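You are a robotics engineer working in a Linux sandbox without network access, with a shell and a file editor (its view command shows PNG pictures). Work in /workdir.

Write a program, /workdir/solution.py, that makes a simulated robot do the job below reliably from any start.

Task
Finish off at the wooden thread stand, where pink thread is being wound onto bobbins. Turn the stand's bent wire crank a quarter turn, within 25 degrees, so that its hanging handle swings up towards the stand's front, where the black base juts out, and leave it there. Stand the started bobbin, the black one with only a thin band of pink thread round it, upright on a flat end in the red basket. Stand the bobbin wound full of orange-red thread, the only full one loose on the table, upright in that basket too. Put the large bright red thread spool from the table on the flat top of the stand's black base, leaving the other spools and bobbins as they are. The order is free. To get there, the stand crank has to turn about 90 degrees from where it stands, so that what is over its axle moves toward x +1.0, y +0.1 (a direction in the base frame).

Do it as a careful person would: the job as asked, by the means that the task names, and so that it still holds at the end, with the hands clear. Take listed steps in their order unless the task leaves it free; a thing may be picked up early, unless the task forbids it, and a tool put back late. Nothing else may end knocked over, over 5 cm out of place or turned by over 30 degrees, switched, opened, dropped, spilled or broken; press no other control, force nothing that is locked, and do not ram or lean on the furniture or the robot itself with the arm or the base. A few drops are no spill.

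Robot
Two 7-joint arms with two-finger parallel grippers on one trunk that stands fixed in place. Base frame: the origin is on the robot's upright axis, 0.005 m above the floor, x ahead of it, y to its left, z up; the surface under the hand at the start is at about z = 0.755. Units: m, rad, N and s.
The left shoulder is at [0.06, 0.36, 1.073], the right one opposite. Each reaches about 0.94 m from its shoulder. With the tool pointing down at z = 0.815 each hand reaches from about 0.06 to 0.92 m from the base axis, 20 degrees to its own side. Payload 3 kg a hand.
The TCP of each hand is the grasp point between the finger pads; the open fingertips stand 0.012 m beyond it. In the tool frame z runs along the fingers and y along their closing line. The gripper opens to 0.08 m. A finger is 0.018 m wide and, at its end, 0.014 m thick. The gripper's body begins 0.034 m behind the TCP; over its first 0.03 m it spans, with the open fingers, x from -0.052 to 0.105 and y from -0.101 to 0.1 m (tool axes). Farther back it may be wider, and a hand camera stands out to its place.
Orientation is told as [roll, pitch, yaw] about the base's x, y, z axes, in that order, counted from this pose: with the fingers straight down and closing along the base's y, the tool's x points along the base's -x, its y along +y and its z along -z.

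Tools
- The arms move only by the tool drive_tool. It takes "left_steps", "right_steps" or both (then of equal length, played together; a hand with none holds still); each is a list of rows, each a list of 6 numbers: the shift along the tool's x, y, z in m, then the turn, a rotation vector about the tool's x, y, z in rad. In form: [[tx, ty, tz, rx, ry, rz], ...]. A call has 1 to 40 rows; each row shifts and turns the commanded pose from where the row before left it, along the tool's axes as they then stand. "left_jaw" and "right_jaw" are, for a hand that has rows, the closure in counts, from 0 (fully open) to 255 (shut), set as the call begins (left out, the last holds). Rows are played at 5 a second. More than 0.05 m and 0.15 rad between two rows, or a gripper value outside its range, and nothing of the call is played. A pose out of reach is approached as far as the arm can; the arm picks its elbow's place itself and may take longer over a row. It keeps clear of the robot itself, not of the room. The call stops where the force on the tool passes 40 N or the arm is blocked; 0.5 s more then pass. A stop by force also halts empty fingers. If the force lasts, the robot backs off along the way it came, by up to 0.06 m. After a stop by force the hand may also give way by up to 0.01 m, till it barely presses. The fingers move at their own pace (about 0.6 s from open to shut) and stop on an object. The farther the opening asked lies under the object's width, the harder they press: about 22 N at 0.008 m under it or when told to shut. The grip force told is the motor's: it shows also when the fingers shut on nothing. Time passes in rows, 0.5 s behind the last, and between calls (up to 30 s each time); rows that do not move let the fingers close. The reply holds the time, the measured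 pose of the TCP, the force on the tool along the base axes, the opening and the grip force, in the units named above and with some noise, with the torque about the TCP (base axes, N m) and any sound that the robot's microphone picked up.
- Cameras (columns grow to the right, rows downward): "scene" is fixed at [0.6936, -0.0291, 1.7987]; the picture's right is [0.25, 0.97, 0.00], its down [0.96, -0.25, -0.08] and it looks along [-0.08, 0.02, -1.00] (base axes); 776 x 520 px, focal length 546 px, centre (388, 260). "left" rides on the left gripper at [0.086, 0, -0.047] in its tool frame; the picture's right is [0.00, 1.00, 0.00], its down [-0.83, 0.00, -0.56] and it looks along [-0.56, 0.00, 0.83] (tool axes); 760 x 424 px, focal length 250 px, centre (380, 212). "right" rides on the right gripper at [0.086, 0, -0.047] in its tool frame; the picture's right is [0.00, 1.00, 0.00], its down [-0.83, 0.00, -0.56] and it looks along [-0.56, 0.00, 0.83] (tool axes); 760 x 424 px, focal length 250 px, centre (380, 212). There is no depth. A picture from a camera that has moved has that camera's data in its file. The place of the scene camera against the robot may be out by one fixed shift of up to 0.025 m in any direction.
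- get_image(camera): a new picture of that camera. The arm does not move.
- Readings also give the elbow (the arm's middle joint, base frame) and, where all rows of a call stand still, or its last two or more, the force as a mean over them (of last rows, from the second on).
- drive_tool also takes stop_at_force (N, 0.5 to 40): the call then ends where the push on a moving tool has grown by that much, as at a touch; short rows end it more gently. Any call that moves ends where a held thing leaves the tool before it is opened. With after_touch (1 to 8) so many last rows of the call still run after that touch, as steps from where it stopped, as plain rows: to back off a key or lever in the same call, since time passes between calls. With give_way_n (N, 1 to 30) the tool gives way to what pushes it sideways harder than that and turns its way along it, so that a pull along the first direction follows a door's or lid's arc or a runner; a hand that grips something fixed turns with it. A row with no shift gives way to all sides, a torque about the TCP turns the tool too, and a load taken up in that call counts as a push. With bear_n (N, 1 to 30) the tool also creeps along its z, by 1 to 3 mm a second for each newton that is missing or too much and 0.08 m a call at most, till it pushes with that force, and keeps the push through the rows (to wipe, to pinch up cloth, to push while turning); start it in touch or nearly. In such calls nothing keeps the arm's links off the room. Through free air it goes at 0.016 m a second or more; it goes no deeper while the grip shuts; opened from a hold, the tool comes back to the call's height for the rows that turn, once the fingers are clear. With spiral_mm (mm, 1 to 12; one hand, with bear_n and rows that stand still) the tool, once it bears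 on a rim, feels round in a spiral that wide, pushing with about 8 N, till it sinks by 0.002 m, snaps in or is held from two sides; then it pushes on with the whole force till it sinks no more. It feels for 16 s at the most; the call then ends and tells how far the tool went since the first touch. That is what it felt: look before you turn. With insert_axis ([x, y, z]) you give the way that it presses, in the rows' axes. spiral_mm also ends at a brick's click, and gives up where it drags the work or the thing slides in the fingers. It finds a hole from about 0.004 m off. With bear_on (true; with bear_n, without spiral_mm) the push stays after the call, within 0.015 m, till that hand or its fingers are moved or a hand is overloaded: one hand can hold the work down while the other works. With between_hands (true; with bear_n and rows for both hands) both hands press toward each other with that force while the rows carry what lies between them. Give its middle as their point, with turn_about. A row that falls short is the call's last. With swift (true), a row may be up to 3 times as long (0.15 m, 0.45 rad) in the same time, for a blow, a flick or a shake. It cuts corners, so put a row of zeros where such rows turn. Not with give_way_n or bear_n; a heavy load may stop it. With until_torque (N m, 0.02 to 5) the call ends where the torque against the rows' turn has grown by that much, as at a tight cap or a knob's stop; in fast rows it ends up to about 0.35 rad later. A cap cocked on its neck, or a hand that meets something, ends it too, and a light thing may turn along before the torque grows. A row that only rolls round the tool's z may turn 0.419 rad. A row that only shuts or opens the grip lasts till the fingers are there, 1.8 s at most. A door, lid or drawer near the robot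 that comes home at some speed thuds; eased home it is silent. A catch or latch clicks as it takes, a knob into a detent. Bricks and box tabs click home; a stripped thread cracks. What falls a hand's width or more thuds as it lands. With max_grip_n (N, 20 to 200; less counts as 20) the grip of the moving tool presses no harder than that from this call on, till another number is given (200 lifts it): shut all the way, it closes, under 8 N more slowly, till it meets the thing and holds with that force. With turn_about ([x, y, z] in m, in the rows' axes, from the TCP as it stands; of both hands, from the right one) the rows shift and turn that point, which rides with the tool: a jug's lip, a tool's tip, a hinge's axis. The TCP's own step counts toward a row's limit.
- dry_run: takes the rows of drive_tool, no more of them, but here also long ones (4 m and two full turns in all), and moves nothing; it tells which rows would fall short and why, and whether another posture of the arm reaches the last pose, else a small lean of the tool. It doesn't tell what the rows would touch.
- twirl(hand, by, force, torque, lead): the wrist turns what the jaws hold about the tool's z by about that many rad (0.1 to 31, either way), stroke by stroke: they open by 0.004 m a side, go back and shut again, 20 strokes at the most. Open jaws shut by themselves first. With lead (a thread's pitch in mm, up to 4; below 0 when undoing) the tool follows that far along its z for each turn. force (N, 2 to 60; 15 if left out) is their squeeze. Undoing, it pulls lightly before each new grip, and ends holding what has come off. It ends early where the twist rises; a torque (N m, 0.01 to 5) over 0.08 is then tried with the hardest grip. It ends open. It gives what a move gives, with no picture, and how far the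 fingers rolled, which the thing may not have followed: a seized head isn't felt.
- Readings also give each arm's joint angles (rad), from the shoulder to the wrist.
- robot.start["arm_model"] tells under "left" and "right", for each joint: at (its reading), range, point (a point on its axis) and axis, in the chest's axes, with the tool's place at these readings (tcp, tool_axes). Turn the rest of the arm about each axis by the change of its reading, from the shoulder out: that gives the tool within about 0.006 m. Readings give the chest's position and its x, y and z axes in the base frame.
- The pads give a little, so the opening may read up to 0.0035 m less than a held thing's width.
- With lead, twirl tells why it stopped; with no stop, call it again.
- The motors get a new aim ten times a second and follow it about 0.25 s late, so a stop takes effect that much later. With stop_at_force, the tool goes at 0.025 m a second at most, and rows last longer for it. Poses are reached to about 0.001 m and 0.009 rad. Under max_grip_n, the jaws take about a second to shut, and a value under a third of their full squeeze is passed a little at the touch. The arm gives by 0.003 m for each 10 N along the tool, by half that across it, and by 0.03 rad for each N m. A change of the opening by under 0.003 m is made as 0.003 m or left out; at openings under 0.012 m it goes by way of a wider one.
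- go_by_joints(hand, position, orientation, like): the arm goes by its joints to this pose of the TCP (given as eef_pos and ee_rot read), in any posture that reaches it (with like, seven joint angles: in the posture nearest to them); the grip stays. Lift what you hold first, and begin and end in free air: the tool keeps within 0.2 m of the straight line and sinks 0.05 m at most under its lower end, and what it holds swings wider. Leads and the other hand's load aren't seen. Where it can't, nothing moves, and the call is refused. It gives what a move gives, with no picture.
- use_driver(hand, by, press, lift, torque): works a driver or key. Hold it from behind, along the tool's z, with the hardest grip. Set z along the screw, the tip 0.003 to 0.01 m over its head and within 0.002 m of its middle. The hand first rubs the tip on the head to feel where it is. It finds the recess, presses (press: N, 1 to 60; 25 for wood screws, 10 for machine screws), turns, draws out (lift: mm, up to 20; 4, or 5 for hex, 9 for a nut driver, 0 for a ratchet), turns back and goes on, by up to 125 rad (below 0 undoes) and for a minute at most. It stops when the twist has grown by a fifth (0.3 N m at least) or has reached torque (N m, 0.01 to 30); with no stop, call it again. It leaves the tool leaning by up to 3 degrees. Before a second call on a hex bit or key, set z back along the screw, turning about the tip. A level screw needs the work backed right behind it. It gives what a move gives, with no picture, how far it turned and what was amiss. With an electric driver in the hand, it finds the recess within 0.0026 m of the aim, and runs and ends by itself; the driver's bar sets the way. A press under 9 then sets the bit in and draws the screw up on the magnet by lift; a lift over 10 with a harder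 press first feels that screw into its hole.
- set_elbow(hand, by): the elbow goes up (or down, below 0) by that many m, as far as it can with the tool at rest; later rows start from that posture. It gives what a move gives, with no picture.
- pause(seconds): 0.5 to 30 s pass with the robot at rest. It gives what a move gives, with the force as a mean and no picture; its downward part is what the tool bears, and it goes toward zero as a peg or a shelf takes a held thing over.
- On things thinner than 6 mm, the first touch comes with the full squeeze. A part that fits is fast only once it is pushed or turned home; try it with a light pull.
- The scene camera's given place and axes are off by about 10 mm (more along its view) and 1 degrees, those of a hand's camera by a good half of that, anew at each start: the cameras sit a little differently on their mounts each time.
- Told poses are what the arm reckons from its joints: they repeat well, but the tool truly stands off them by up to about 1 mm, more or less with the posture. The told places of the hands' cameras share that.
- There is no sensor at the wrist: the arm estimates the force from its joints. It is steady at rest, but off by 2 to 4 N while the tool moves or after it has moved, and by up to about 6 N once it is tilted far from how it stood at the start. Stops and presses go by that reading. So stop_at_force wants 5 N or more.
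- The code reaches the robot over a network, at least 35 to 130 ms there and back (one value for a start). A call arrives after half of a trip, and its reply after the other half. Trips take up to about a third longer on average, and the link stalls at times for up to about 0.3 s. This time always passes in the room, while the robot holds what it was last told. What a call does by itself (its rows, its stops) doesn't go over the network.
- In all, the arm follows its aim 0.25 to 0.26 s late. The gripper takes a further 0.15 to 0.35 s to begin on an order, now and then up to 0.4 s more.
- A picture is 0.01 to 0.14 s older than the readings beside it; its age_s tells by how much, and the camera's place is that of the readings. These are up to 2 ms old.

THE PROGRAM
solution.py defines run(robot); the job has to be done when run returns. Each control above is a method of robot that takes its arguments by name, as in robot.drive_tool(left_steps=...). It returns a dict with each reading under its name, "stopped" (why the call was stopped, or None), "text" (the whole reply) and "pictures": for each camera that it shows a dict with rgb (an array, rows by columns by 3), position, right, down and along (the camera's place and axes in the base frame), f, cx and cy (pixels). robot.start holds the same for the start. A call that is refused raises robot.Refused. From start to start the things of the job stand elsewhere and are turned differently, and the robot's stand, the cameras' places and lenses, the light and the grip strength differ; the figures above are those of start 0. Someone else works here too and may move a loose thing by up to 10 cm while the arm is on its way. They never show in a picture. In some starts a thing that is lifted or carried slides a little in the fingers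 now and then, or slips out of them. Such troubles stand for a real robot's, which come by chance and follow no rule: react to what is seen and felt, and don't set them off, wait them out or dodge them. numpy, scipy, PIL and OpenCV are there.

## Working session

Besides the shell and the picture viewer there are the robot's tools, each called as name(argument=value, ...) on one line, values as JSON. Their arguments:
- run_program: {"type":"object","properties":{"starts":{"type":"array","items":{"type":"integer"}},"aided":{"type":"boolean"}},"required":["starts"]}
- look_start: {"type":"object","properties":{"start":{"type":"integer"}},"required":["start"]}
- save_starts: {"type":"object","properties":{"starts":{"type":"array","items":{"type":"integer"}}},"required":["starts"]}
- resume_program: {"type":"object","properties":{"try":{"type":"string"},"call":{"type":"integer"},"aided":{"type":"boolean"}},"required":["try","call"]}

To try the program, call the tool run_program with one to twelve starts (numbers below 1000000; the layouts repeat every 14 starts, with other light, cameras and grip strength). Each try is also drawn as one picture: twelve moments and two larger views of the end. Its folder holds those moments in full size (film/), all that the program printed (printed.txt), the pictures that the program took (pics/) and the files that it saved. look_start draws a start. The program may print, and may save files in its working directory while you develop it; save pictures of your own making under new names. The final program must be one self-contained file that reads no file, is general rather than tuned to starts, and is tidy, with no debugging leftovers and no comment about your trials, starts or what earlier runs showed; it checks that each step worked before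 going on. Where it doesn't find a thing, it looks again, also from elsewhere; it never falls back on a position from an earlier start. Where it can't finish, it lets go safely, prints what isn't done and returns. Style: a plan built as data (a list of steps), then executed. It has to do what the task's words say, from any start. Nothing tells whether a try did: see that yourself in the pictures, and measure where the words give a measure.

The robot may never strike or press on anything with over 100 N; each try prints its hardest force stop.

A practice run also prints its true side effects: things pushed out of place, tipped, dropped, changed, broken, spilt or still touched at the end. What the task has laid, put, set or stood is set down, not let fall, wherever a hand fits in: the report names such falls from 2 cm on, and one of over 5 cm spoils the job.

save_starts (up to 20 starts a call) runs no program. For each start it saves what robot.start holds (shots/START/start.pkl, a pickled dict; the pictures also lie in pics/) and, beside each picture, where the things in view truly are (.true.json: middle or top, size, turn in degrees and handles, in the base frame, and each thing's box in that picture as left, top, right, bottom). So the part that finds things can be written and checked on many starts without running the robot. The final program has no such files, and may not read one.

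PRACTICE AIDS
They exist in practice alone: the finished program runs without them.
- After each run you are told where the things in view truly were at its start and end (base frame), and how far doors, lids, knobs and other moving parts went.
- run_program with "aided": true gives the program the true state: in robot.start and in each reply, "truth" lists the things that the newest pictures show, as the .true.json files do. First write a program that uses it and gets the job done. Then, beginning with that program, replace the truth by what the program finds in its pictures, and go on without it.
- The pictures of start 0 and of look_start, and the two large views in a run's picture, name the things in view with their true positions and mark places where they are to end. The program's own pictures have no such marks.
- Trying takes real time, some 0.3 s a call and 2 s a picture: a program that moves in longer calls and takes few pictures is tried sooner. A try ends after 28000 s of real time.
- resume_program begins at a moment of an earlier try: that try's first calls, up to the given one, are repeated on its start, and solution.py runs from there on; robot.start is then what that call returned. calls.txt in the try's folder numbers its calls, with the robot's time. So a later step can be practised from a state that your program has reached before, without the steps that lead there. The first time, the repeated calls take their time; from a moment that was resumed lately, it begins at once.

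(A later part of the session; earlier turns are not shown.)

```bash
cd /workdir && sed -n 520,1040p solution.py
```

```text
@dataclass(frozen=True)
class Form:
    """A body of revolution, as (place along the axis, radius) for one half, and the slopes at which it can rest."""
    profile: tuple
    slopes: tuple
    feature: callable
    waisted: bool


STANDING, LEANING, LYING = 90, 61, 0
BOBBIN = Form(((0.0148, 0.0165), (0.0125, 0.0165)), (STANDING, LYING), View.darkness, True)
SPOOL = Form(((0.029, 0.005), (0.0255, 0.0155), (0.021, 0.0196)), (LYING, STANDING, LEANING), View.red_excess, False)
RING = np.exp(2j * np.pi * np.arange(32) / 32)


@dataclass
class Thing:
    """A bobbin or spool, whose axis rises at the slope in the direction of the heading."""
    form: Form
    centre: np.ndarray
    slope: float
    heading: float
    scale: float = 0.95
    support: float = 0.0
    agreement: float = 0.0

    @property
    def radius(self):
        return self.scale * max(radius for _, radius in self.form.profile)

    @property
    def length(self):
        return self.scale * 2 * self.form.profile[0][0]

    @property
    def height(self):
        return np.ptp(self.outline()[:, 2])

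    @property
    def ground(self):
        return self.centre[2] - self.height / 2

    @cached_property
    def axes(self):
        """Two directions across it and the one along it."""
        c, s = np.cos(np.radians(self.slope)), np.sin(np.radians(self.slope))
        return yawed(self.heading) @ np.array([[0.0, -s, c], [1.0, 0.0, 0.0], [0.0, c, s]])

    @property
    def axis(self):
        return self.axes[:, 2]

    def ring(self, along, radius):
        local = np.column_stack([RING.real * radius, RING.imag * radius, np.full(len(RING), along)])
        return self.centre + self.scale * local @ self.axes.T

    def outline(self):
        return np.vstack([self.ring(end * along, radius) for end in (1, -1) for along, radius in self.form.profile])

    def segments(self, pixels):
        segments = hull_segments(pixels)
        ends = segments // (len(pixels) // 2)
        return segments[ends[:, 0] == ends[:, 1]] if self.form.waisted else segments

    def refitted(self, views, ground, reaches=(0.008, 0.004, 0.002), rise=0.001):
        """The best fit near this one of a thing that rests at about the height ground."""
        def placed(values):
            heading = 0.0 if self.slope == STANDING else values[3]
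            thing = Thing(self.form, values[:3].copy(), self.slope, heading, values[4])
            thing.centre[2] += thing.height / 2
            return thing

        values, support = fit_shape(views, lambda values: placed(values).outline(), self.segments,
                                    falling_edge(self.form.feature),
                                    [*self.centre[:2], ground, self.heading, self.scale],
                                    [0.02, 0.02, rise, 45, 0.04], reaches)
        support = support * (0.86 < values[4] < 1.08)
        return replace(placed(values), support=typical(support), agreement=typical(support, share=1.0))

    def band(self, views):
        """The redness of the reddest ring around a bobbin's waist, None if the flanges hide it in every view."""
        waist, seen = np.array([self.ring(along, 0.012) for along in np.linspace(-0.006, 0.004, 6)]), []
        local = (waist - self.centre) @ self.axes
        for view in views:
            to_eye = unit(view.position - waist) @ self.axes
            climb = (self.length / 2 - local[..., 2] * np.sign(to_eye[..., 2])) / (np.abs(to_eye[..., 2]) + 1e-3)
            past_flange = np.linalg.norm((local + climb[..., None] * to_eye)[..., :2], axis=-1) > self.radius + 0.002
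            facing = (unit(local[..., :2]) * unit(to_eye[..., :2])).sum(axis=-1) > 0.6
            shown = past_flange & facing & view.sees(waist)
            if shown[3].sum() >= 4:
                redness = view.redness(view.project(waist))
                seen.append(max(ring[part].mean() for ring, part in zip(redness, shown) if part.sum() >= 4))
        return np.median(seen) if seen else None


def lumps(views, table, low, high):
    """Places between two corners on the table where most views agree on something of a bobbin's bulk."""
    xs, ys = np.arange(low[0], high[0], 0.003), np.arange(low[1], high[1], 0.003)
    points = grid(xs, ys, [table + 0.016])
    bulks = np.sort([np.where(view.sees(points), view.bulk_at(points), np.inf) for view in views], axis=0)
    bulk = bulks[(np.isfinite(bulks).sum(axis=0) * 0.4).astype(int), np.arange(len(points))]
    bulk = ndimage.gaussian_filter(np.where(np.isfinite(bulk), bulk, 0).reshape(len(xs), len(ys)), 1.0)
    return points[((bulk == ndimage.maximum_filter(bulk, 9)) & (bulk > 0.007) & (bulk < 0.027)).ravel()]


def best_of(fits):
    return max(fits, key=lambda thing: thing.support + thing.agreement)


def recognise(views, place, ground, forms=None):
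    """The bobbin or spool, in any of its resting poses, that explains a lump best."""
    views = sorted((view for view in views if view.sees(place[None])[0]),
                   key=lambda view: np.linalg.norm(view.position - place))[:4]
    around = place + grid([-0.005, 0, 0.005], [-0.005, 0, 0.005], [ground + 0.026 - place[2]])
    red = np.mean([view.redness(view.project(around)) > 0.4 for view in views])
    fits = []
    for form in forms or ((SPOOL, BOBBIN) if red > 0.5 else (BOBBIN,)):
        for slope in form.slopes:
            for heading in range(0, {STANDING: 1, LYING: 180, LEANING: 360}[slope], 45):
                fits.append(Thing(form, place, slope, heading).refitted(views, ground))
                if fits[-1].agreement > 0.85:
                    return fits[-1]
    return best_of(fits)


def recognise_around(views, place, ground, form, spacing):
    """The same from several starting points, for use among other things' edges."""
    shifts = spacing * grid((0, -1, 1), (0, -1, 1), [0])
    return best_of(recognise(views, place + shift, ground, [form]) for shift in shifts)


def name_of(thing, views):
    """Which of the job's things this is, if any. Bobbins differ in the colour of their waist."""
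    if thing.support < 0.75:
        return None
    if thing.form is SPOOL:
        return LARGE_SPOOL
    band = thing.band(views)
    if band is None or band < 0.09:
        return None
    return WOUND_BOBBIN if band > 0.39 else STARTED_BOBBIN


# ---------------------------------------------------------------- free room

CELL = 0.002
TICKS = np.arange(-0.24, 0.24, CELL)


def cells(frame, z):
    """The points of a square map around a frame's origin, at the height z."""
    return frame.world(grid(TICKS, TICKS, [z - frame.origin[2]])).reshape(len(TICKS), len(TICKS), 3)


def seen_from_above(views, feature, frame, z, blur):
    return ndimage.gaussian_filter(agreed(views, feature, cells(frame, z)), blur / CELL)


def without_specks(mask, radius):
    return cv2.morphologyEx(mask.astype(np.uint8), cv2.MORPH_OPEN, disc(radius / CELL)) > 0


@dataclass
class Clutter:
    """A map of the cells that low things take up, with the heights of the ground and of those things."""
    frame: Frame
    taken: np.ndarray
    ground: float
    height: float

    @cached_property
    def gaps(self):
        return (ndimage.distance_transform_edt(~self.taken) - 0.5) * CELL

    def gap(self, points):
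        """Level distance to the nearest thing."""
        return sample(self.gaps, (self.frame.local(points)[..., 1::-1] - TICKS[0]) / CELL, outside=0.05)

    def distance(self, points):
        above = points[..., 2] - self.ground
        return np.minimum(np.maximum(self.gap(points), above - self.height), above + 0.004)

    def without(self, thing, margin=0.01):
        offsets = (cells(self.frame, thing.centre[2]) - thing.centre) @ thing.axes
        own = ((np.linalg.norm(offsets[..., :2], axis=-1) < thing.radius + margin)
               & (np.abs(offsets[..., 2]) < thing.length / 2 + margin))
        return replace(self, taken=without_specks(self.taken & ~own, CELL))


def seen_bare(views, points):
    """Whether some view looks past each point at the bare table."""
    return np.any([view.sees(points) & (view.bulk_at(points) == 0) for view in views], axis=0)


def table_clutter(views, place, table):
    frame = Frame(np.array([*place[:2], table]), 0.0)
    return Clutter(frame, without_specks(~seen_bare(views, cells(frame, table + 0.012)), CELL), table, 0.04)


def basket_clutter(views, basket):
    """The floor is a pale, reddish lattice; the tops of the bobbins on it are neutral."""
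    lidded = seen_from_above(views, View.red_excess, basket, basket.floor + 0.028, 0.003) < 0.045
    lattice = ((seen_from_above(views, View.brightness, basket, basket.floor, 0.002) > 0.42)
               & (seen_from_above(views, View.red_excess, basket, basket.floor, 0.003) > 0.045))
    inside = basket.beyond_rim(cells(basket, basket.floor)) < -0.02
    taken = without_specks(lidded & ~lattice & inside, 0.005).astype(np.uint8)
    return Clutter(basket, cv2.morphologyEx(taken, cv2.MORPH_CLOSE, disc(0.01 / CELL)) > 0, basket.floor, 0.032)


def basket_shading(views, basket):
    """Two maps, of which one or the other rises where a bobbin comes onto the floor."""
    paleness, darkness = (seen_from_above(views, feature, basket, basket.floor + 0.018, 0.008)
                          for feature in (View.paleness, View.darkness))
    return np.array([-paleness, darkness])


def added_bobbins(views, basket, first_shading):
    """The bobbins that have come onto the basket's floor since it was first seen."""
    points, things = cells(basket, basket.floor + 0.018), []
    change = (basket_shading(views, basket) - first_shading).max(axis=0) * (basket.beyond_rim(points) < -0.025)
    for _ in range(4):
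        if change.max() < 0.2:
            break
        place = points.reshape(-1, 3)[change.argmax()]
        change[level_distance(points, place) < 0.028] = 0
        thing = recognise_around(views, place, basket.floor, BOBBIN, 0.004)
        if thing.support > 0.55 and all(level_distance(thing.centre, other.centre) > 0.028 for other in things):
            things.append(thing)
    return things


def on_base(points, stand):
    return box_distance(stand.local(points)[..., :2], *Stand.FLAT_TOP) < 0


def spool_on_base(views, stand):
    points = cells(stand, stand.base_top + 0.02)
    red = seen_from_above(views, View.red_excess, stand, stand.base_top + 0.02, 0.014) * on_base(points, stand)
    thing = recognise_around(views, points.reshape(-1, 3)[red.argmax()], stand.base_top, SPOOL, 0.01)
    return thing if name_of(thing, views) else None


def base_clutter(views, stand):
    """The base is black; short of its glinting front edge, what is bright or coloured in every view lies on it."""
    level = stand.base_top + 0.009
    on_top = on_base(cells(stand, level), stand)
    taken = on_top & (TICKS[:, None] > Stand.FLAT_TOP[0][0] + 0.016)
    for view in views:
        brightness, tint = (seen_from_above([view], feature, stand, level, 0.001)
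                            for feature in (View.brightness, View.tint))
        taken &= ((brightness > 1.6 * np.median(brightness[on_top])) | (tint > 0.2)
                  | ~view.sees(cells(stand, level)))
    return Clutter(stand, without_specks(taken, 0.004), stand.base_top, 0.02)


def hand_points(opening):
    """Points on the skin of a hand and its wrist, in the tool's axes."""
    finger = np.vstack([grid((-0.009, 0.009), (0, 0.014), (0.012, -0.004)), grid((-0.011, 0.011), [0.024], [-0.024])])
    finger[:, 1] += opening / 2
    wrist = [np.column_stack([RING[::4].real * radius, RING[::4].imag * radius, np.full(8, z)])
             for radius, z in ((0.045, -0.108), (0.05, -0.15), (0.055, -0.2))]
    return np.vstack([finger, finger * [1, -1, 1],
                      grid((-0.018, 0.018), np.linspace(-0.083, 0.083, 15), [-0.034]),
                      grid((-0.019, 0.019), np.linspace(-0.1, 0.1, 15), [-0.046]),
                      grid((-0.026, 0.026), np.linspace(-0.1, 0.1, 7), (-0.075, -0.104)),
                      grid((0.069, 0.081, 0.093, 0.104), (-0.013, 0.013), (-0.05, -0.081)),
                      grid((0.035, 0.052), (-0.013, 0.013), [-0.08]),
                      grid((-0.052, -0.04, -0.03), (-0.016, 0.016), (-0.042, -0.077)), *wrist])


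# ---------------------------------------------------------------- the arms

@dataclass(frozen=True)
class Pose:
    position: np.ndarray
    attitude: tuple

    @classmethod
    def of_camera(cls, position, attitude):
        return cls(position - tool_axes(attitude) @ CAMERA_IN_TOOL, attitude)

    @cached_property
    def axes(self):
        return tool_axes(self.attitude)

    def shifted(self, shift):
        return Pose(self.position + shift, self.attitude)

    def raised(self, by):
        return self.shifted(by * UP)

    def withdrawn(self, by):
        """Moved upwards, but square to the fingers' closing line, so that they pass what is between them."""
        return self.shifted(by * unit(UP - self.axes[2, 1] * self.axes[:, 1]))

    def backed(self, by):
        return self.shifted(-by * self.axes[:, 2])

    def world(self, points):
        return self.position + points @ self.axes.T

    def resembles(self, other):
        return (np.linalg.norm(self.position - other.position) < 0.01
                and np.abs(np.subtract(self.attitude, other.attitude)).max() < 5)


class Linkage:
    """An arm's joints, to foresee the posture that rows lead to: the arm turns its joints as little as it can."""
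    # How far the elbow may swing out beyond the shoulder, since a wall may stand close by.
    OVERHANG = 0.045

    def __init__(self, model, outward):
        self.model, self.outward = {key: np.array(value) for key, value in model.items()}, outward

    def posed(self, joints):
        """The TCP, the tool's axes, and each joint's point and axis."""
        turn, shift, points, axes = np.eye(3), np.zeros(3), [], []
        for point, axis, angle in zip(self.model["point"], unit(self.model["axis"]), joints - self.model["at"]):
            points.append(turn @ point + shift)
            axes.append(turn @ axis)
            own = cv2.Rodrigues(axes[-1] * angle)[0]
            turn, shift = own @ turn, own @ (shift - points[-1]) + points[-1]
        return turn @ self.model["tcp"] + shift, turn @ self.model["tool_axes"].T, np.array(points), np.array(axes)

    def after(self, joints, rows):
        """The joint angles after the rows; None if one comes to its stop or the elbow swings out on the way."""
        aim, aim_axes, _, _ = self.posed(joints)
        for half_row in np.repeat(rows, 2, axis=0) / 2:
            aim, aim_axes = aim + aim_axes @ half_row[:3], aim_axes @ cv2.Rodrigues(half_row[3:])[0]
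            tcp, tool, points, axes = self.posed(joints)
            lag = np.concatenate([aim - tcp, cv2.Rodrigues(aim_axes @ tool.T)[0][:, 0]])
            joints = joints + np.linalg.pinv(np.hstack([np.cross(axes, tcp - points), axes]).T) @ lag
            at_stop = np.any((joints[:, None] - self.model["range"]) * [1, -1] < 0.02)
            if at_stop or (self.outward * (points[:5, 1] - points[0, 1])).max() > self.OVERHANG:
                return None
        return joints


class Arm:
    # A pose in free air, and the joint angles that reach it with the elbow straight up.
    NEUTRAL_POSE = (0.60, -0.18, 1.08, 0, 0, 0)
    NEUTRAL_JOINTS = [0.32, 0.06, 0.0, 1.97, 0.0, 1.11, 0.32]
    LEAST_BEND = 0.65

    def __init__(self, robot, side):
        self.robot, self.side = robot, side
        self.outward = 1 if side == "left" else -1
        self.shoulder = np.array([0.06, 0.36 * self.outward, 1.073])
        self.linkage = Linkage(robot.start["arm_model"][side], self.outward)
        self.mount_error = None
        self.held_width = None
        self.last_way = np.zeros(3)
        self.read(robot.start)

    def read(self, reply):
        roll, pitch, yaw = np.degrees(reply[f"{self.side}_ee_rot"])
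        self.pose = Pose(np.array(reply[f"{self.side}_eef_pos"]), (roll, pitch, self.unwound(yaw)))
        self.opening = reply[f"{self.side}_width"]
        self.joints = np.array(reply[f"{self.side}_joint angles"])

    def unwound(self, yaw):
        """The same direction, counted from the middle of the wrist's range."""
        middle = -50 * self.outward
        return middle + wrapped(yaw - middle)

    def usable_yaws(self, yaws):
        """Those that the wrist can turn to, the straightest first."""
        return sorted((yaw for yaw in map(self.unwound, yaws) if abs(yaw + 50 * self.outward) < 150), key=abs)

    def mirrored(self, right_pose):
        x, y, z, roll, pitch, yaw = right_pose
        return Pose(np.array([x, -y * self.outward, z]), (-roll * self.outward, pitch, -yaw * self.outward))

    def rows(self, poses, stride, swing):
        """Rows through the poses, none longer than stride nor turning by more than swing."""
        rows, last = [], self.pose
        for pose in poses:
            count = 1 + int(max(np.linalg.norm(pose.position - last.position) / stride,
                                np.abs(np.subtract(pose.attitude, last.attitude)).sum() / swing))
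            for step in map(Pose, line(last.position, pose.position, count + 1)[1:],
                            line(last.attitude, pose.attitude, count + 1)[1:]):
                turn = Rotation.from_matrix(last.axes.T @ step.axes).as_rotvec()
                rows.append([*((step.position - last.position) @ last.axes).tolist(), *turn.tolist()])
                last = step
        return rows

    @property
    def twisted(self):
        return abs(self.joints[2]) > 0.3

    def posture_after(self, *poses):
        return self.linkage.after(self.joints, self.rows(poses, 0.04, 8))

    def reaches(self, *poses):
        """Whether it can go through the poses and still have its elbow bent enough to work at the last."""
        joints = self.posture_after(*poses)
        if joints is None or joints[3] < self.LEAST_BEND:
            return False
        return f"{self.side} hand would fall short" not in self.robot.dry_run(
            **{f"{self.side}_steps": self.rows(poses, 0.3, 45)})

    def drive(self, rows, **options):
        """Plays the rows and tells whether something stopped them. Losing a held thing is trouble."""
        for first in range(0, len(rows), 40):
            reply = self.robot.drive_tool(**{f"{self.side}_steps": rows[first:first + 40]}, **options)
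            before = self.pose.position
            self.read(reply)
            self.last_way = unit(self.pose.position - before)
            if self.held_width and (self.opening < 0.6 * self.held_width or "left the tool" in str(reply["stopped"])):
                self.held_width = None
                raise Slip("it slipped out of the fingers")
            if reply["stopped"]:
                return True
        return False

    def move(self, *poses, stride=0.04, leeway=0.006, **options):
        stopped = self.drive(self.rows(poses, stride, 8), **options)
        if stopped or np.linalg.norm(self.pose.position - poses[-1].position) > leeway:
            raise Trouble(f"the {self.side} arm was held up")

    def feel(self, pose, stride, force, sure_within=0.003):
        """Moves till the pose or a touch. Short of the last stretch, a touch has to be felt twice to count."""
        for _ in range(6):
            before = self.pose.position
            self.drive(self.rows([pose], stride, 8), stop_at_force=force)
            if (np.linalg.norm(self.pose.position - before) < 0.003
                    or np.linalg.norm(self.pose.position - pose.position) < sure_within):
                return

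    def go_neutral(self):
        """Brings back the elbow, which creeps sideways in the course of many moves."""
        position = self.mirrored(self.NEUTRAL_POSE).position.tolist()
        self.read(self.robot.go_by_joints(hand=self.side, position=position, orientation=[0.0, 0.0, 0.0],
                                          like=self.NEUTRAL_JOINTS))

    def open_to(self, opening):
        self.held_width = None
        counts = int(round(255 * np.clip(1 - opening / FULL_OPENING, 0, 1)))
        if abs(self.opening - opening) > 0.002:
            self.drive([[0.0] * 6], **{f"{self.side}_jaw": counts})

    def close_on(self, width, tolerance):
        self.drive([[0.0] * 6], **{f"{self.side}_jaw": 255}, max_grip_n=GRIP_FORCE)
        if abs(self.opening - width) > tolerance:
            self.open_to(width + 0.016)
            raise Trouble("the fingers did not close on it")
        self.held_width = self.opening

    def look(self):
        picture = self.robot.get_image(camera=self.side)["pictures"][self.side]
        view = View(picture, (self.pose.position, self.pose.axes, self.opening))
        if self.mount_error is not None:
            view.mount(self.mount_error)
        return view


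# ---------------------------------------------------------------- the job

# Poses of the right hand, as (x, y, z, roll, pitch, yaw); the left hand takes their mirror images.
SURVEY_POSES = [(0.55, -0.25, 1.10, 0, 0, 0), (0.62, -0.28, 1.05, 0, -15, 35), (0.66, -0.24, 1.05, 20, -10, 10),
                (0.70, -0.16, 1.06, 0, 12, 0), (0.68, -0.14, 1.04, 0, -35, 0), (0.62, -0.08, 1.05, -20, -15, -5),
                (0.66, -0.04, 1.05, 0, -10, -35), (0.46, -0.08, 1.03, 0, 15, 0)]
SEARCH_POSES = [(0.44, -0.28, 1.0, 0, 35, 0), (0.56, -0.26, 1.03, 0, 15, 0), (0.66, -0.12, 1.03, 0, 15, 0),
                (0.56, -0.02, 1.03, 0, 15, 0), (0.42, -0.06, 1.0, 0, 35, 0)]
MIDDLE_POSES = [(0.50, -0.16, 1.0, 0, 25, 0), (0.60, -0.04, 1.0, 0, 10, 0), (0.46, 0.08, 1.0, 0, 25, 0)]
REST_POSES = {"left": (0.50, -0.52, 1.20, 0, 0, 0), "right": (0.58, -0.31, 1.26, 0, 0, 0)}
ROUGH_TABLE_HEIGHT = 0.755
OPEN_MIDDLE = np.array([0.51, 0.0, 0.0])
# The directions from a place on the table to the cameras that look at it, in pairs.
BEARINGS = (105, 255, 135, 225, 85, 275)

TRAVEL_HEIGHT = 0.135
HOVER = 0.045
RELEASE_PLAY = 0.009
LEAST_ROOM = 0.002
BOBBIN_PITCH = 14
SPOOL_PITCH = -20
THREAD_SLACK = 0.04
# How far the hand moves in a row. The started bobbin trails its thread, which a jerk would tear off.
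STRIDES = {None: 0.04, WOUND_BOBBIN: 0.03, LARGE_SPOOL: 0.03, STARTED_BOBBIN: 0.01}
CRANK_GRIP_RADIUS = 0.058
CRANK_OPENING = 0.024
WIRE_THICKNESS = 0.005


@dataclass(frozen=True)
class Hold:
    """A way to take a thing.

    The hand has one of the tilts (roll, pitch) and, unless the thing stands, one of the turns from its heading.
    The depth is a share of the full one, the play is how much wider than the thing the fingers open, and the
    tipping is the change of pitch before setting it down. The handicap counts against the room that it leaves.
    Some are only for certain (form, slope) pairs.
    """
    tilts: tuple
    turns: tuple = (0, 180)
    depth: float = 1.0
    play: float = 0.016
    least_room: float = LEAST_ROOM
    tipping: float = 0.0
    handicap: float = 0.0
    only_for: tuple = ()

    def opening(self, thing):
        return 2 * thing.radius + self.play if self.depth else 0.0

    def poses(self, thing, arm):
        if self.only_for and (thing.form, thing.slope) not in self.only_for:
            return []
        standing = thing.slope == STANDING
        rise = thing.height / 2 + FINGERTIP - self.depth * (0.017 if standing else thing.height / 2 + 0.01)
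        yaws = arm.usable_yaws(np.arange(0, 360, 15) if standing else np.add(thing.heading, self.turns))
        return [Pose(thing.centre + rise * UP, (*tilt, yaw)) for tilt in self.tilts for yaw in yaws]

    def awkwardness(self, pose):
        roll, pitch, yaw = np.abs(np.subtract(pose.attitude, (*self.tilts[0], 0)))
        return (5 * roll + 2 * pitch + yaw) * 1e-5 + self.handicap


ANY_TILT = tuple(itertools.product((0, -8, 8, -16, 16, -24, 24), (14, 0, 30, 45, -20)))
```

```bash
cd /workdir && sed -n 1040,1570p solution.py
```

```text
ANY_TILT = tuple(itertools.product((0, -8, 8, -16, 16, -24, 24), (14, 0, 30, 45, -20)))
FOR_BASKET = Hold(((0, BOBBIN_PITCH),), only_for=((BOBBIN, STANDING),))
FOR_BASE = Hold(((0, SPOOL_PITCH),), only_for=((SPOOL, LYING), (SPOOL, STANDING)))
FOR_BASE_STEEPER = replace(FOR_BASE, tilts=((0, SPOOL_PITCH + 10),), handicap=0.002)
UPRIGHTING = Hold(((0, 50),), turns=(0,), tipping=-77, only_for=((BOBBIN, LYING),))
LAYING = Hold(((0, SPOOL_PITCH + LEANING),), turns=(180,), tipping=-LEANING, only_for=((SPOOL, LEANING),))
TILTED = Hold(ANY_TILT)
BY_FINGERTIPS = Hold(ANY_TILT, depth=0.75, play=0.009, least_room=0.0, handicap=0.00125)
BY_THE_ENDS = Hold(ANY_TILT, turns=(90, 270), depth=0.42, play=0.006, least_room=0.0, handicap=0.003,
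                   only_for=((BOBBIN, LYING),))
ON_TOP = Hold(tuple(itertools.product((0, -8, 8), (0, 8, 16))), turns=tuple(range(0, 360, 45)), depth=0.0)
REARRANGING = ([UPRIGHTING, LAYING], [TILTED, BY_FINGERTIPS, BY_THE_ENDS], [ON_TOP])


@dataclass
class Load:
    """A held thing, with the pose from which it was taken."""
    name: str
    thing: Thing
    arm: Arm
    hold: Hold
    grasp: Pose
    width: float

    @property
    def tilt(self):
        """The roll and pitch at which it is meant to be set down."""
        return self.grasp.attitude[0], self.grasp.attitude[1] + self.hold.tipping

    def carried(self, points, pose):
        return pose.world((points - self.grasp.position) @ self.grasp.axes)

    def pose_for(self, place, attitude):
        """The pose at which the thing rests on the place."""
        pose = Pose(np.zeros(3), attitude)
        lowest = self.carried(self.thing.outline(), pose)[:, 2].min()
        return pose.shifted(place - [*self.carried(self.thing.centre, pose)[:2], lowest])


class Job:
    def __init__(self, robot):
        self.robot = robot
        self.arms = [Arm(robot, "left"), Arm(robot, "right")]
        self.table = ROUGH_TABLE_HEIGHT
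        self.basket = self.stand = self.crank_goal = self.basket_views = self.first_shading = self.load = None
        self.surveys = self.looks_since_grasp = 0
        self.surveyed = self.crank_turned = False
        self.last_seen, self.feet, self.set_down_at = {}, {}, {}
        self.first_views, self.barred = [], []

    # ---- getting about

    def arms_by_nearness(self, place):
        return sorted(self.arms, key=lambda arm: level_distance(arm.shoulder, place))

    def route(self, arm, pose):
        """Up, across and down, so that the hand and its load pass over all that is on the table."""
        height = self.table + TRAVEL_HEIGHT
        ends = [end.raised(max(height - end.position[2], 0)) for end in (arm.pose, pose)]
        return [*ends, pose]

    def rise(self, arm):
        if arm.pose.position[2] < self.table + TRAVEL_HEIGHT - 0.01:
            arm.move(self.route(arm, arm.pose)[0], stride=0.02, leeway=0.03)

    def straighten(self, arm):
        self.rise(arm)
        arm.go_neutral()

    def go(self, arm, pose, **options):
        if arm.posture_after(*self.route(arm, pose)) is None:
            self.straighten(arm)
        arm.move(*self.route(arm, pose), stride=STRIDES[self.load and self.load.name], **options)

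    def rest(self, arm):
        pose = arm.mirrored(REST_POSES[arm.side])
        if np.linalg.norm(arm.pose.position - pose.position) > 0.03:
            self.go(arm, pose, leeway=0.03)

    def clear_way_for(self, arm):
        for other in self.arms:
            if other is not arm:
                self.rest(other)

    def travel(self, arm, pose, **options):
        self.clear_way_for(arm)
        self.go(arm, pose, **options)

    def photograph(self, arm, poses):
        self.clear_way_for(arm)
        if not self.load:
            arm.open_to(FULL_OPENING)
            if arm.twisted:
                self.straighten(arm)
        views = []
        for pose in poses:
            self.go(arm, pose, leeway=0.2)
            views.append(arm.look())
        return views

    def clearance(self, points, clutter):
        return np.min([solid.distance(points) for solid in (self.basket, self.stand, clutter)], axis=0)

    def first_reachable(self, arm, paths):
        """The first list of poses that the arm can go through, if need be after straightening it."""
        self.clear_way_for(arm)
        for straightened in (False, True) if paths else ():
            if straightened:
                self.straighten(arm)
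            for path in paths:
                if arm.reaches(*self.route(arm, path[0]), *path[1:]):
                    return path
        return None

    # ---- looking

    def survey(self):
        """Calibrates the hands' cameras and finds everything, each time from slightly different viewpoints."""
        shift = self.surveys % 3 * np.array([-0.015, 0.01, 0.005])
        self.surveys += 1
        views = {}
        for arm in self.arms:
            views[arm.side] = self.photograph(arm, [arm.mirrored(pose).shifted(shift) for pose in SURVEY_POSES])
            arm.mount_error = calibrate(views[arm.side])
        both = views["left"] + views["right"]
        self.basket = find_basket(views["right"], self.table)
        self.table = self.basket.origin[2]
        stand = find_stand(views["right"], self.basket, most_swing=180 if self.crank_turned else 60)
        self.stand, _ = stand.refitted(both, (0.003, 0.002))
        if self.crank_goal is None:
            self.first_views, self.crank_goal = both, self.stand.swing + 90
        self.sight(both, np.array([0.55, 0.0]), 0.45)
        self.surveyed = True

    def is_surveyed(self):
        return self.surveyed

    def sight(self, views, place, radius):
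        """The job's things that the views show on the table around a place, by name.

        A fall can strip the started bobbin; it is then known by being where the table was bare at first.
        """
        found, stray = {}, None
        for lump in lumps(views, self.table, place[:2] - radius, place[:2] + radius):
            unblocked = [view for view in views if view.sees(lump[None])[0] and view.bulk_at(lump[None])[0] < 0.03
                         and not self.basket.hides(lump, view.position)]
            if unblocked and self.basket.beyond_rim(lump) > -0.008 and self.stand.distance(lump) > 0.008:
                thing = recognise(unblocked, lump, self.table)
                name = name_of(thing, unblocked)
                if name and (name not in found or thing.support > found[name].support):
                    found[name] = thing
                elif not name and thing.agreement > 0.85 and seen_bare(self.first_views, thing.centre[None])[0]:
                    stray = thing
        if stray and STARTED_BOBBIN in self.feet:
            found.setdefault(STARTED_BOBBIN, stray)
        self.last_seen.update({name: thing.centre for name, thing in found.items()})
        return found

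    def inspect_table(self, place, arm, bearings=BEARINGS):
        """Two views of a place, by this arm where it reaches, from the first bearings that the basket leaves open."""
        place, views = np.array([*place[:2], self.table + 0.015]), []
        eyes = np.clip([place + yawed(bearing) @ [0.145, 0, 0.21] for bearing in bearings],
                       (0.34, -0.3, 0), (self.stand.origin[0] - 0.27, 0.36, np.inf))
        for eye in sorted(eyes, key=lambda eye: self.basket.hides(place, eye))[:2]:
            looker = arm if level_distance(arm.shoulder, eye) < 0.68 else self.arms_by_nearness(eye)[0]
            pitch = np.clip(35 - np.degrees(np.arctan2(place[0] - eye[0], 0.21)), 0, 30)
            views += self.photograph(looker, [Pose.of_camera(eye, (0, pitch, 0))])
        return views

    def inspect_basket(self):
        """The arm that serves the basket and its views into it, good till a hand next touches something."""
        for _ in range(4):
            known, arm = self.basket, self.arms_by_nearness(self.basket.origin)[0]
            if self.basket_views:
                return arm, self.basket_views
            views = self.photograph(arm, [Pose.of_camera(known.world(offset), (0, BOBBIN_PITCH, known.yaw))
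                                          for offset in ((-0.15, 0.05, 0.27), (-0.15, -0.05, 0.27), (-0.12, 0, 0.22))])
            self.basket = find_basket(views, self.table, known)
            if level_distance(self.basket.origin, known.origin) < 0.02:
                self.basket_views = views
                if self.first_shading is None:
                    self.first_shading = basket_shading(views, self.basket)
        raise Trouble("the basket keeps moving")

    def inspect_base(self):
        arm = self.arms_by_nearness(self.stand.origin)[0]
        views = self.photograph(arm, [
            Pose.of_camera(self.stand.world(offset), (0, -15, self.stand.yaw - 10 * arm.outward))
            for offset in ((-0.24, 0.06 * arm.outward, 0.10), (-0.23, -0.02 * arm.outward, 0.05))])
        self.stand.confirmed(views)
        return arm, views

    def inspect_crank(self):
        elbow = Frame(self.stand.world(Stand.ELBOW), self.stand.yaw)
        arm = self.arms_by_nearness(elbow.origin)[0]
        views = self.photograph(arm, [Pose.of_camera(elbow.world(offset), (0, pitch, elbow.yaw + yaw))
                                      for offset, pitch, yaw in (((-0.23, 0.07, -0.04), -50, -10),
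                                                                 ((-0.22, -0.03, 0.08), -30, 10),
                                                                 ((-0.22, -0.09, -0.05), -55, 20))])
        self.stand = self.stand.swung(views)[0].confirmed(views)
        return arm

    def seek_nearby(self, name, arm):
        for _ in range(3):
            if name not in self.last_seen:
                break
            place = self.last_seen.pop(name)
            views = self.inspect_table(place, arm, np.roll(BEARINGS, -2 * self.looks_since_grasp))
            self.looks_since_grasp += 1
            thing = self.sight(views, place, 0.2).get(name)
            if thing and level_distance(thing.centre, place) < 0.05:
                return thing, table_clutter(views, thing.centre, self.table).without(thing)
        return None

    def bobbin_in_basket(self, name, views):
        other = self.set_down_at.get(WOUND_BOBBIN if name == STARTED_BOBBIN else STARTED_BOBBIN)
        for thing in added_bobbins(views, self.basket, self.first_shading):
            if name_of(thing, views) in (name, None) and (
                    other is None or level_distance(self.basket.world(other), thing.centre) > 0.015):
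                return thing
        return None

    def seek_at_goal(self, name, _):
        """Looks in the basket or on the base, for a thing that has fallen there or has fallen over."""
        if name == LARGE_SPOOL:
            _, views = self.inspect_base()
            thing = spool_on_base(views, self.stand)
            return thing and (thing, base_clutter(views, self.stand).without(thing))
        _, views = self.inspect_basket()
        thing = self.bobbin_in_basket(name, views)
        return thing and (thing, basket_clutter(views, self.basket).without(thing, 0.006))

    def seek_all_over(self, name, arm):
        views = [view for looker in self.arms
                 for view in self.photograph(looker, [looker.mirrored(pose) for pose in SEARCH_POSES])]
        self.sight(views, np.array([0.55, 0.0]), 0.45)
        return self.seek_nearby(name, arm)

    def locate(self, name, arm):
        """The thing as it is now, and what stands around it. If it lies, it heads away from its foot."""
        for seek in (self.seek_nearby, self.seek_at_goal, self.seek_all_over):
            if found := seek(name, arm):
                thing, clutter = found
                if thing.slope == LYING and (self.feet.get(name, thing.centre) - thing.centre) @ thing.axis > 0:
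                    thing.heading += 180
                return thing, clutter
        raise Trouble(f"the {name} is nowhere in sight")

    # ---- taking up and setting down

    def best_grasp(self, arm, thing, holds, clutter):
        """The hold and pose within reach that leave the most room; low and straight ones are preferred."""
        ranked = []
        for hold in holds:
            skin = hand_points(hold.opening(thing))
            for pose in hold.poses(thing, arm):
                room = self.clearance(pose.world(skin), clutter).min()
                if room > hold.least_room and not any(map(pose.resembles, self.barred)):
                    ranked.append((min(room, 0.012) - hold.awkwardness(pose), hold, pose))
        ranked.sort(key=lambda option: -option[0])
        path = self.first_reachable(arm, [[pose] for _, _, pose in ranked[:120]])
        return next(((hold, pose) for _, hold, pose in ranked if path and pose is path[0]), (None, None))

    def pick(self, arm, name, thing, hold, grasp):
        arm.open_to(hold.opening(thing))
        self.travel(arm, grasp.withdrawn(HOVER))
        if self.basket.beyond_rim(thing.centre) > -0.02:
            seen = thing.refitted([arm.look()], thing.ground, rise=0.0003)
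            turn = seen.heading - thing.heading
            if seen.support < 0.7 or level_distance(seen.centre, thing.centre) > 0.006 or abs(turn) > 10:
                raise Trouble(f"the {name} is no longer where it was")
            thing, grasp = seen, grasp.shifted((seen.centre - thing.centre) * [1, 1, 0])
        self.basket_views = None
        self.set_down_at.pop(name, None)
        arm.feel(grasp, 0.005, 8)
        if np.linalg.norm(arm.pose.position - grasp.position) > 0.0035:
            self.barred.append(grasp)
            arm.move(grasp.withdrawn(HOVER), stride=0.015)
            raise Trouble(f"something bars the way to the {name}")
        arm.close_on(2 * thing.radius - 0.001, 0.006)
        self.load, self.looks_since_grasp = Load(name, thing, arm, hold, grasp, arm.opening), 0
        arm.move(grasp.raised(HOVER), stride=0.02)

    def room_for_load(self, places, attitudes, clutter):
        """For each place and attitude, the least gap that the load or the opened hand would leave."""
        load, rooms = self.load, []
        skin = hand_points(load.width + RELEASE_PLAY)
        core = load.thing.centre + np.outer([-0.012, 0, 0.012], load.thing.axis)
        for attitude in attitudes:
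            pose = load.pose_for(np.zeros(3), attitude)
            own = clutter.gap(places[:, None] + load.carried(core, pose)).min(axis=1) - load.thing.radius
            free = own > 0
            hand = self.clearance(places[free, None] + pose.world(skin), clutter).min(axis=1)
            own[free] = np.minimum(own[free], hand)
            rooms.append(own)
        return np.column_stack(rooms)

    def best_place(self, arm, places, attitudes, rooms, merits):
        order = np.argsort(-merits, axis=None)
        order = order[rooms.flat[order] > LEAST_ROOM]
        picks = np.concatenate([order[:1], order[1::max(len(order) // 24, 1)]])
        path = self.first_reachable(arm, [[self.load.pose_for(places[row], attitudes[column])]
                                          for row, column in zip(*np.unravel_index(picks, merits.shape))])
        if path is None:
            raise Trouble(f"there is no room within reach for the {self.load.name}")
        return path[0]

    def set_down(self, arm, pose):
        """Lowers the load till it touches, lets go and rises. Returns where it was left."""
        self.travel(arm, pose.raised(0.036))
        self.basket_views = None
        arm.feel(pose.raised(0.018), 0.005, 8)
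        if arm.pose.position[2] > pose.position[2] + 0.022:
            raise Trouble(f"something is under the {self.load.name}")
        arm.feel(pose.raised(-0.005), 0.0015, 6, sure_within=0.009)
        load, self.load = self.load, None
        place = self.last_seen[load.name] = load.carried(load.thing.centre, arm.pose)
        self.feet[load.name] = load.carried(load.thing.centre - load.thing.length * load.thing.axis, arm.pose)
        arm.open_to(load.width + RELEASE_PLAY)
        arm.move(pose.withdrawn(0.03), pose.withdrawn(0.03).raised(0.04), stride=0.015)
        return place

    def coax(self, arm, name, thing, pose):
        """Draws a cornered thing a little towards open ground, with the shut fingertips on its top."""
        goal = self.basket.world([-0.06, 0, 0]) if self.basket.beyond_rim(thing.centre) < -0.02 else OPEN_MIDDLE
        arm.open_to(0.0)
        self.travel(arm, pose.raised(0.012))
        self.basket_views = None
        self.set_down_at.pop(name, None)
        arm.feel(pose.raised(-0.004), 0.0015, 6, sure_within=0.007)
        pressed = arm.pose.raised(-0.001)
        arm.move(pressed, pressed.shifted(0.03 * unit((goal - thing.centre) * [1, 1, 0])), stride=0.004)
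        self.rise(arm)

    def park(self, arm, open_table):
        """Sets the load down at a fresh place in the open middle of the table, with room for a hand all round."""
        places = grid(np.arange(-0.08, 0.05, 0.01), np.arange(-0.15, 0.16, 0.01), [self.table]) + OPEN_MIDDLE
        places = places[level_distance(places, self.load.thing.centre) > 0.05]
        outwards = np.degrees(np.arctan2(*(OPEN_MIDDLE - arm.shoulder)[1::-1]))
        attitudes = [(*self.load.tilt, outwards if self.load.thing.form is BOBBIN else 0)]
        rooms = self.room_for_load(places, attitudes, open_table)
        all_round = np.minimum(open_table.gap(places), self.basket.beyond_rim(places) - 0.04)
        merits = np.minimum(all_round, 0.125) - level_distance(places, OPEN_MIDDLE) / 10
        self.set_down(arm, self.best_place(arm, places, attitudes, rooms, merits[:, None]))

    def rearrange(self, name, thing, clutter):
        """Brings a thing that is hemmed in, out of reach or toppled one step nearer to being handy."""
        for holds, arm in itertools.product(REARRANGING, self.arms_by_nearness(thing.centre)):
            hold, pose = self.best_grasp(arm, thing, holds, clutter)
            if hold is ON_TOP:
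                return self.coax(arm, name, thing, pose)
            if hold:
                views = self.photograph(arm, [arm.mirrored(viewpoint) for viewpoint in MIDDLE_POSES])
                self.pick(arm, name, thing, hold, pose)
                return self.park(arm, table_clutter(views, OPEN_MIDDLE, self.table).without(thing))
        raise Trouble(f"the hands can't get at the {name}")

    def fetch(self, name, holds, inspect_goal):
        """Looks at the goal, then takes the thing up in one of the holds. Returns the arm and its views of the goal."""
        for _ in range(8):
            arm, views = inspect_goal()
            thing, clutter = self.locate(name, arm)
            hold, grasp = self.best_grasp(arm, thing, holds, clutter)
            if grasp:
                self.pick(arm, name, thing, hold, grasp)
                return arm, views
            self.rearrange(name, thing, clutter)
        raise Trouble(f"the {name} won't come to stand handily")

    def recover(self):
        """Puts back what is still held or notes where it fell, and lifts the hands."""
        load, self.basket_views = self.load, None
        if load and load.arm.held_width:
            with contextlib.suppress(Slip):
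                self.set_down(load.arm, load.grasp)
        if self.load:
            place = self.last_seen[load.name] = load.carried(load.thing.centre, load.arm.pose)
            self.feet[load.name] = place - 0.03 * load.arm.last_way
            self.load = None
        for arm in self.arms:
            self.rise(arm)

    # ---- the steps

    def spot_in_basket(self, arm, views):
        """The roomiest spot, chosen so that one as good remains if the other bobbin is still to come."""
        places = self.basket.world(grid(np.arange(-0.104, 0.06, 0.002), np.arange(-0.03, 0.031, 0.003), [0.004]))
        attitudes = [(0, BOBBIN_PITCH, self.basket.yaw + turn) for turn in np.arange(-42, 43, 7)]
        rooms = self.room_for_load(places, attitudes, basket_clutter(views, self.basket).without(self.load.thing))
        merits = rooms.copy()
        if not {WOUND_BOBBIN, STARTED_BOBBIN} & set(self.set_down_at):
            depths, best_rooms = self.basket.local(places)[:, 0], rooms.max(axis=1)
            for k, place in enumerate(places):
                gaps = level_distance(places, place) - 2 * self.load.thing.radius - 0.002
                remaining = np.minimum(gaps, best_rooms)[depths < depths[k]].max(initial=-1)
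                merits[k] = np.minimum(rooms[k], remaining) + rooms[k] / 10
        return self.best_place(arm, places, attitudes, rooms, merits)

    def draw_slack(self, arm, pose):
        """Sees that more thread is off the supply than the bobbin needs at the pose, so that nothing tugs at it."""
        length = np.linalg.norm(pose.position - self.stand.origin) + THREAD_SLACK
        if np.linalg.norm(self.load.grasp.position - self.stand.origin) < length:
            y, z = self.stand.local(pose.position)[1], TRAVEL_HEIGHT - Stand.AXLE_HEIGHT
            self.travel(arm, Pose(self.stand.world([-np.sqrt(length ** 2 - y ** 2 - z ** 2), y, z]), pose.attitude))

    def stand_in_basket(self, name):
        arm, views = self.fetch(name, [FOR_BASKET], self.inspect_basket)
        for _ in range(3):
            pose = self.spot_in_basket(arm, views)
            if name == STARTED_BOBBIN:
                self.draw_slack(arm, pose)
            self.travel(arm, self.route(arm, pose)[1])
            basket, support = self.basket.refitted([arm.look()], (0.006, 0.003), firmness=50)
            if support > 0.6 and level_distance(basket.origin, self.basket.origin) < 0.003:
                self.set_down_at[name] = self.basket.local(self.set_down(arm, pose))
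                return
            self.basket_views = None
            _, views = self.inspect_basket()
        raise Trouble("the basket won't stay put")

    def stands_in_basket(self, name):
        """Whether it stands where it was set down, or elsewhere on the basket's floor if it was shifted since."""
        if name not in self.set_down_at:
            return False
        _, views = self.inspect_basket()
        thing = recognise(views, self.basket.world(self.set_down_at[name]), self.basket.floor, [BOBBIN])
        if thing.slope != STANDING or thing.support < 0.75:
            thing = self.bobbin_in_basket(name, views)
        if thing is None or thing.slope != STANDING:
            return False
        self.set_down_at[name] = self.basket.local(thing.centre)
        return True

    def put_on_base(self, name):
        arm, views = self.fetch(name, [FOR_BASE, FOR_BASE_STEEPER, LAYING], self.inspect_base)
        places = self.stand.world(grid(np.arange(-0.098, -0.05, 0.002), np.arange(-0.05, 0.051, 0.002),
                                       [Stand.BASE_TOP]))
        attitudes = [(*tilt, self.stand.yaw + turn) for tilt in {self.load.tilt, (0, SPOOL_PITCH)}
                     for turn in np.arange(-15, 16, 5)]
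        rooms = self.room_for_load(places, attitudes, base_clutter(views, self.stand).without(self.load.thing))
        as_meant = [attitude[:2] == self.load.tilt for attitude in attitudes]
        merits = rooms + 0.1 * self.stand.local(places)[:, :1] + as_meant
        self.set_down_at[name] = self.set_down(arm, self.best_place(arm, places, attitudes, rooms, merits))

    def lies_on_base(self, name):
        if name not in self.set_down_at:
            return False
        spool = spool_on_base(self.inspect_base()[1], self.stand)
        return spool is not None and box_distance(self.stand.local(spool.centre)[:2], *Stand.FLAT_TOP) < -0.008

    def turn_crank(self):
        arm = self.inspect_crank()
        swings = np.linspace(self.stand.swing, self.crank_goal + 2, 19)
        arcs = [[Pose(self.stand.on_crank(CRANK_GRIP_RADIUS, swing=swing),
                      (0, np.interp(swing, (12, 102), (steepest, -27)), self.stand.yaw)) for swing in swings]
                for steepest in (-57, -62, -52, -67)]
        path = self.first_reachable(arm, [[arc[0].backed(0.09), *arc] for arc in arcs])
        if path is None:
            raise Trouble("the crank is out of reach")
        approach, *arc = path
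        arm.open_to(CRANK_OPENING)
        self.travel(arm, approach)
        self.basket_views = None
        try:
            arm.feel(arc[0], 0.005, 10)
            if np.linalg.norm(arm.pose.position - arc[0].position) > 0.004:
                raise Trouble("something bars the way to the crank")
            arm.close_on(WIRE_THICKNESS, 0.0025)
            self.crank_turned = True
            arm.move(*arc[1:])
        finally:
            arm.open_to(CRANK_OPENING)
            arm.move(arm.pose.backed(0.07), stride=0.015)

    def crank_is_up(self):
        if not self.crank_turned:
            return False
        self.inspect_crank()
        return abs(self.stand.swing - self.crank_goal) < 12


@dataclass(frozen=True)
class Step:
    aim: str
    action: callable
    check: callable
    arguments: tuple = ()


SURVEY = Step("find the basket and the stand", Job.survey, Job.is_surveyed)
PLAN = [
    Step("stand the wound bobbin in the basket", Job.stand_in_basket, Job.stands_in_basket, (WOUND_BOBBIN,)),
    Step("stand the started bobbin in the basket", Job.stand_in_basket, Job.stands_in_basket, (STARTED_BOBBIN,)),
    Step("put the large spool on the stand's base", Job.put_on_base, Job.lies_on_base, (LARGE_SPOOL,)),
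    Step("turn the crank a quarter turn", Job.turn_crank, Job.crank_is_up),
]


def carry_out(job, step, attempts):
    """Acts till the step's check holds, and tells whether it does."""
    for attempts_left in range(attempts, -1, -1):
        try:
            if step.check(job, *step.arguments):
                return True
            if attempts_left:
                step.action(job, *step.arguments)
        except (Trouble, job.robot.Refused) as trouble:
            print(f"While trying to {step.aim}: {trouble}.")
            with contextlib.suppress(Trouble, job.robot.Refused):
                job.recover()
                if isinstance(trouble, Lost) and step is not SURVEY:
                    job.survey()
    return False


def run(robot):
    job = Job(robot)
    undone = PLAN
    if carry_out(job, SURVEY, attempts=3):
        for step in PLAN:
            carry_out(job, step, attempts=8)
        undone = [step for step in PLAN if not carry_out(job, step, attempts=3)]
    for arm in job.arms:
        with contextlib.suppress(Trouble, robot.Refused):
            job.rest(arm)
    for step in undone:
        print(f"Not done: {step.aim}.")
```

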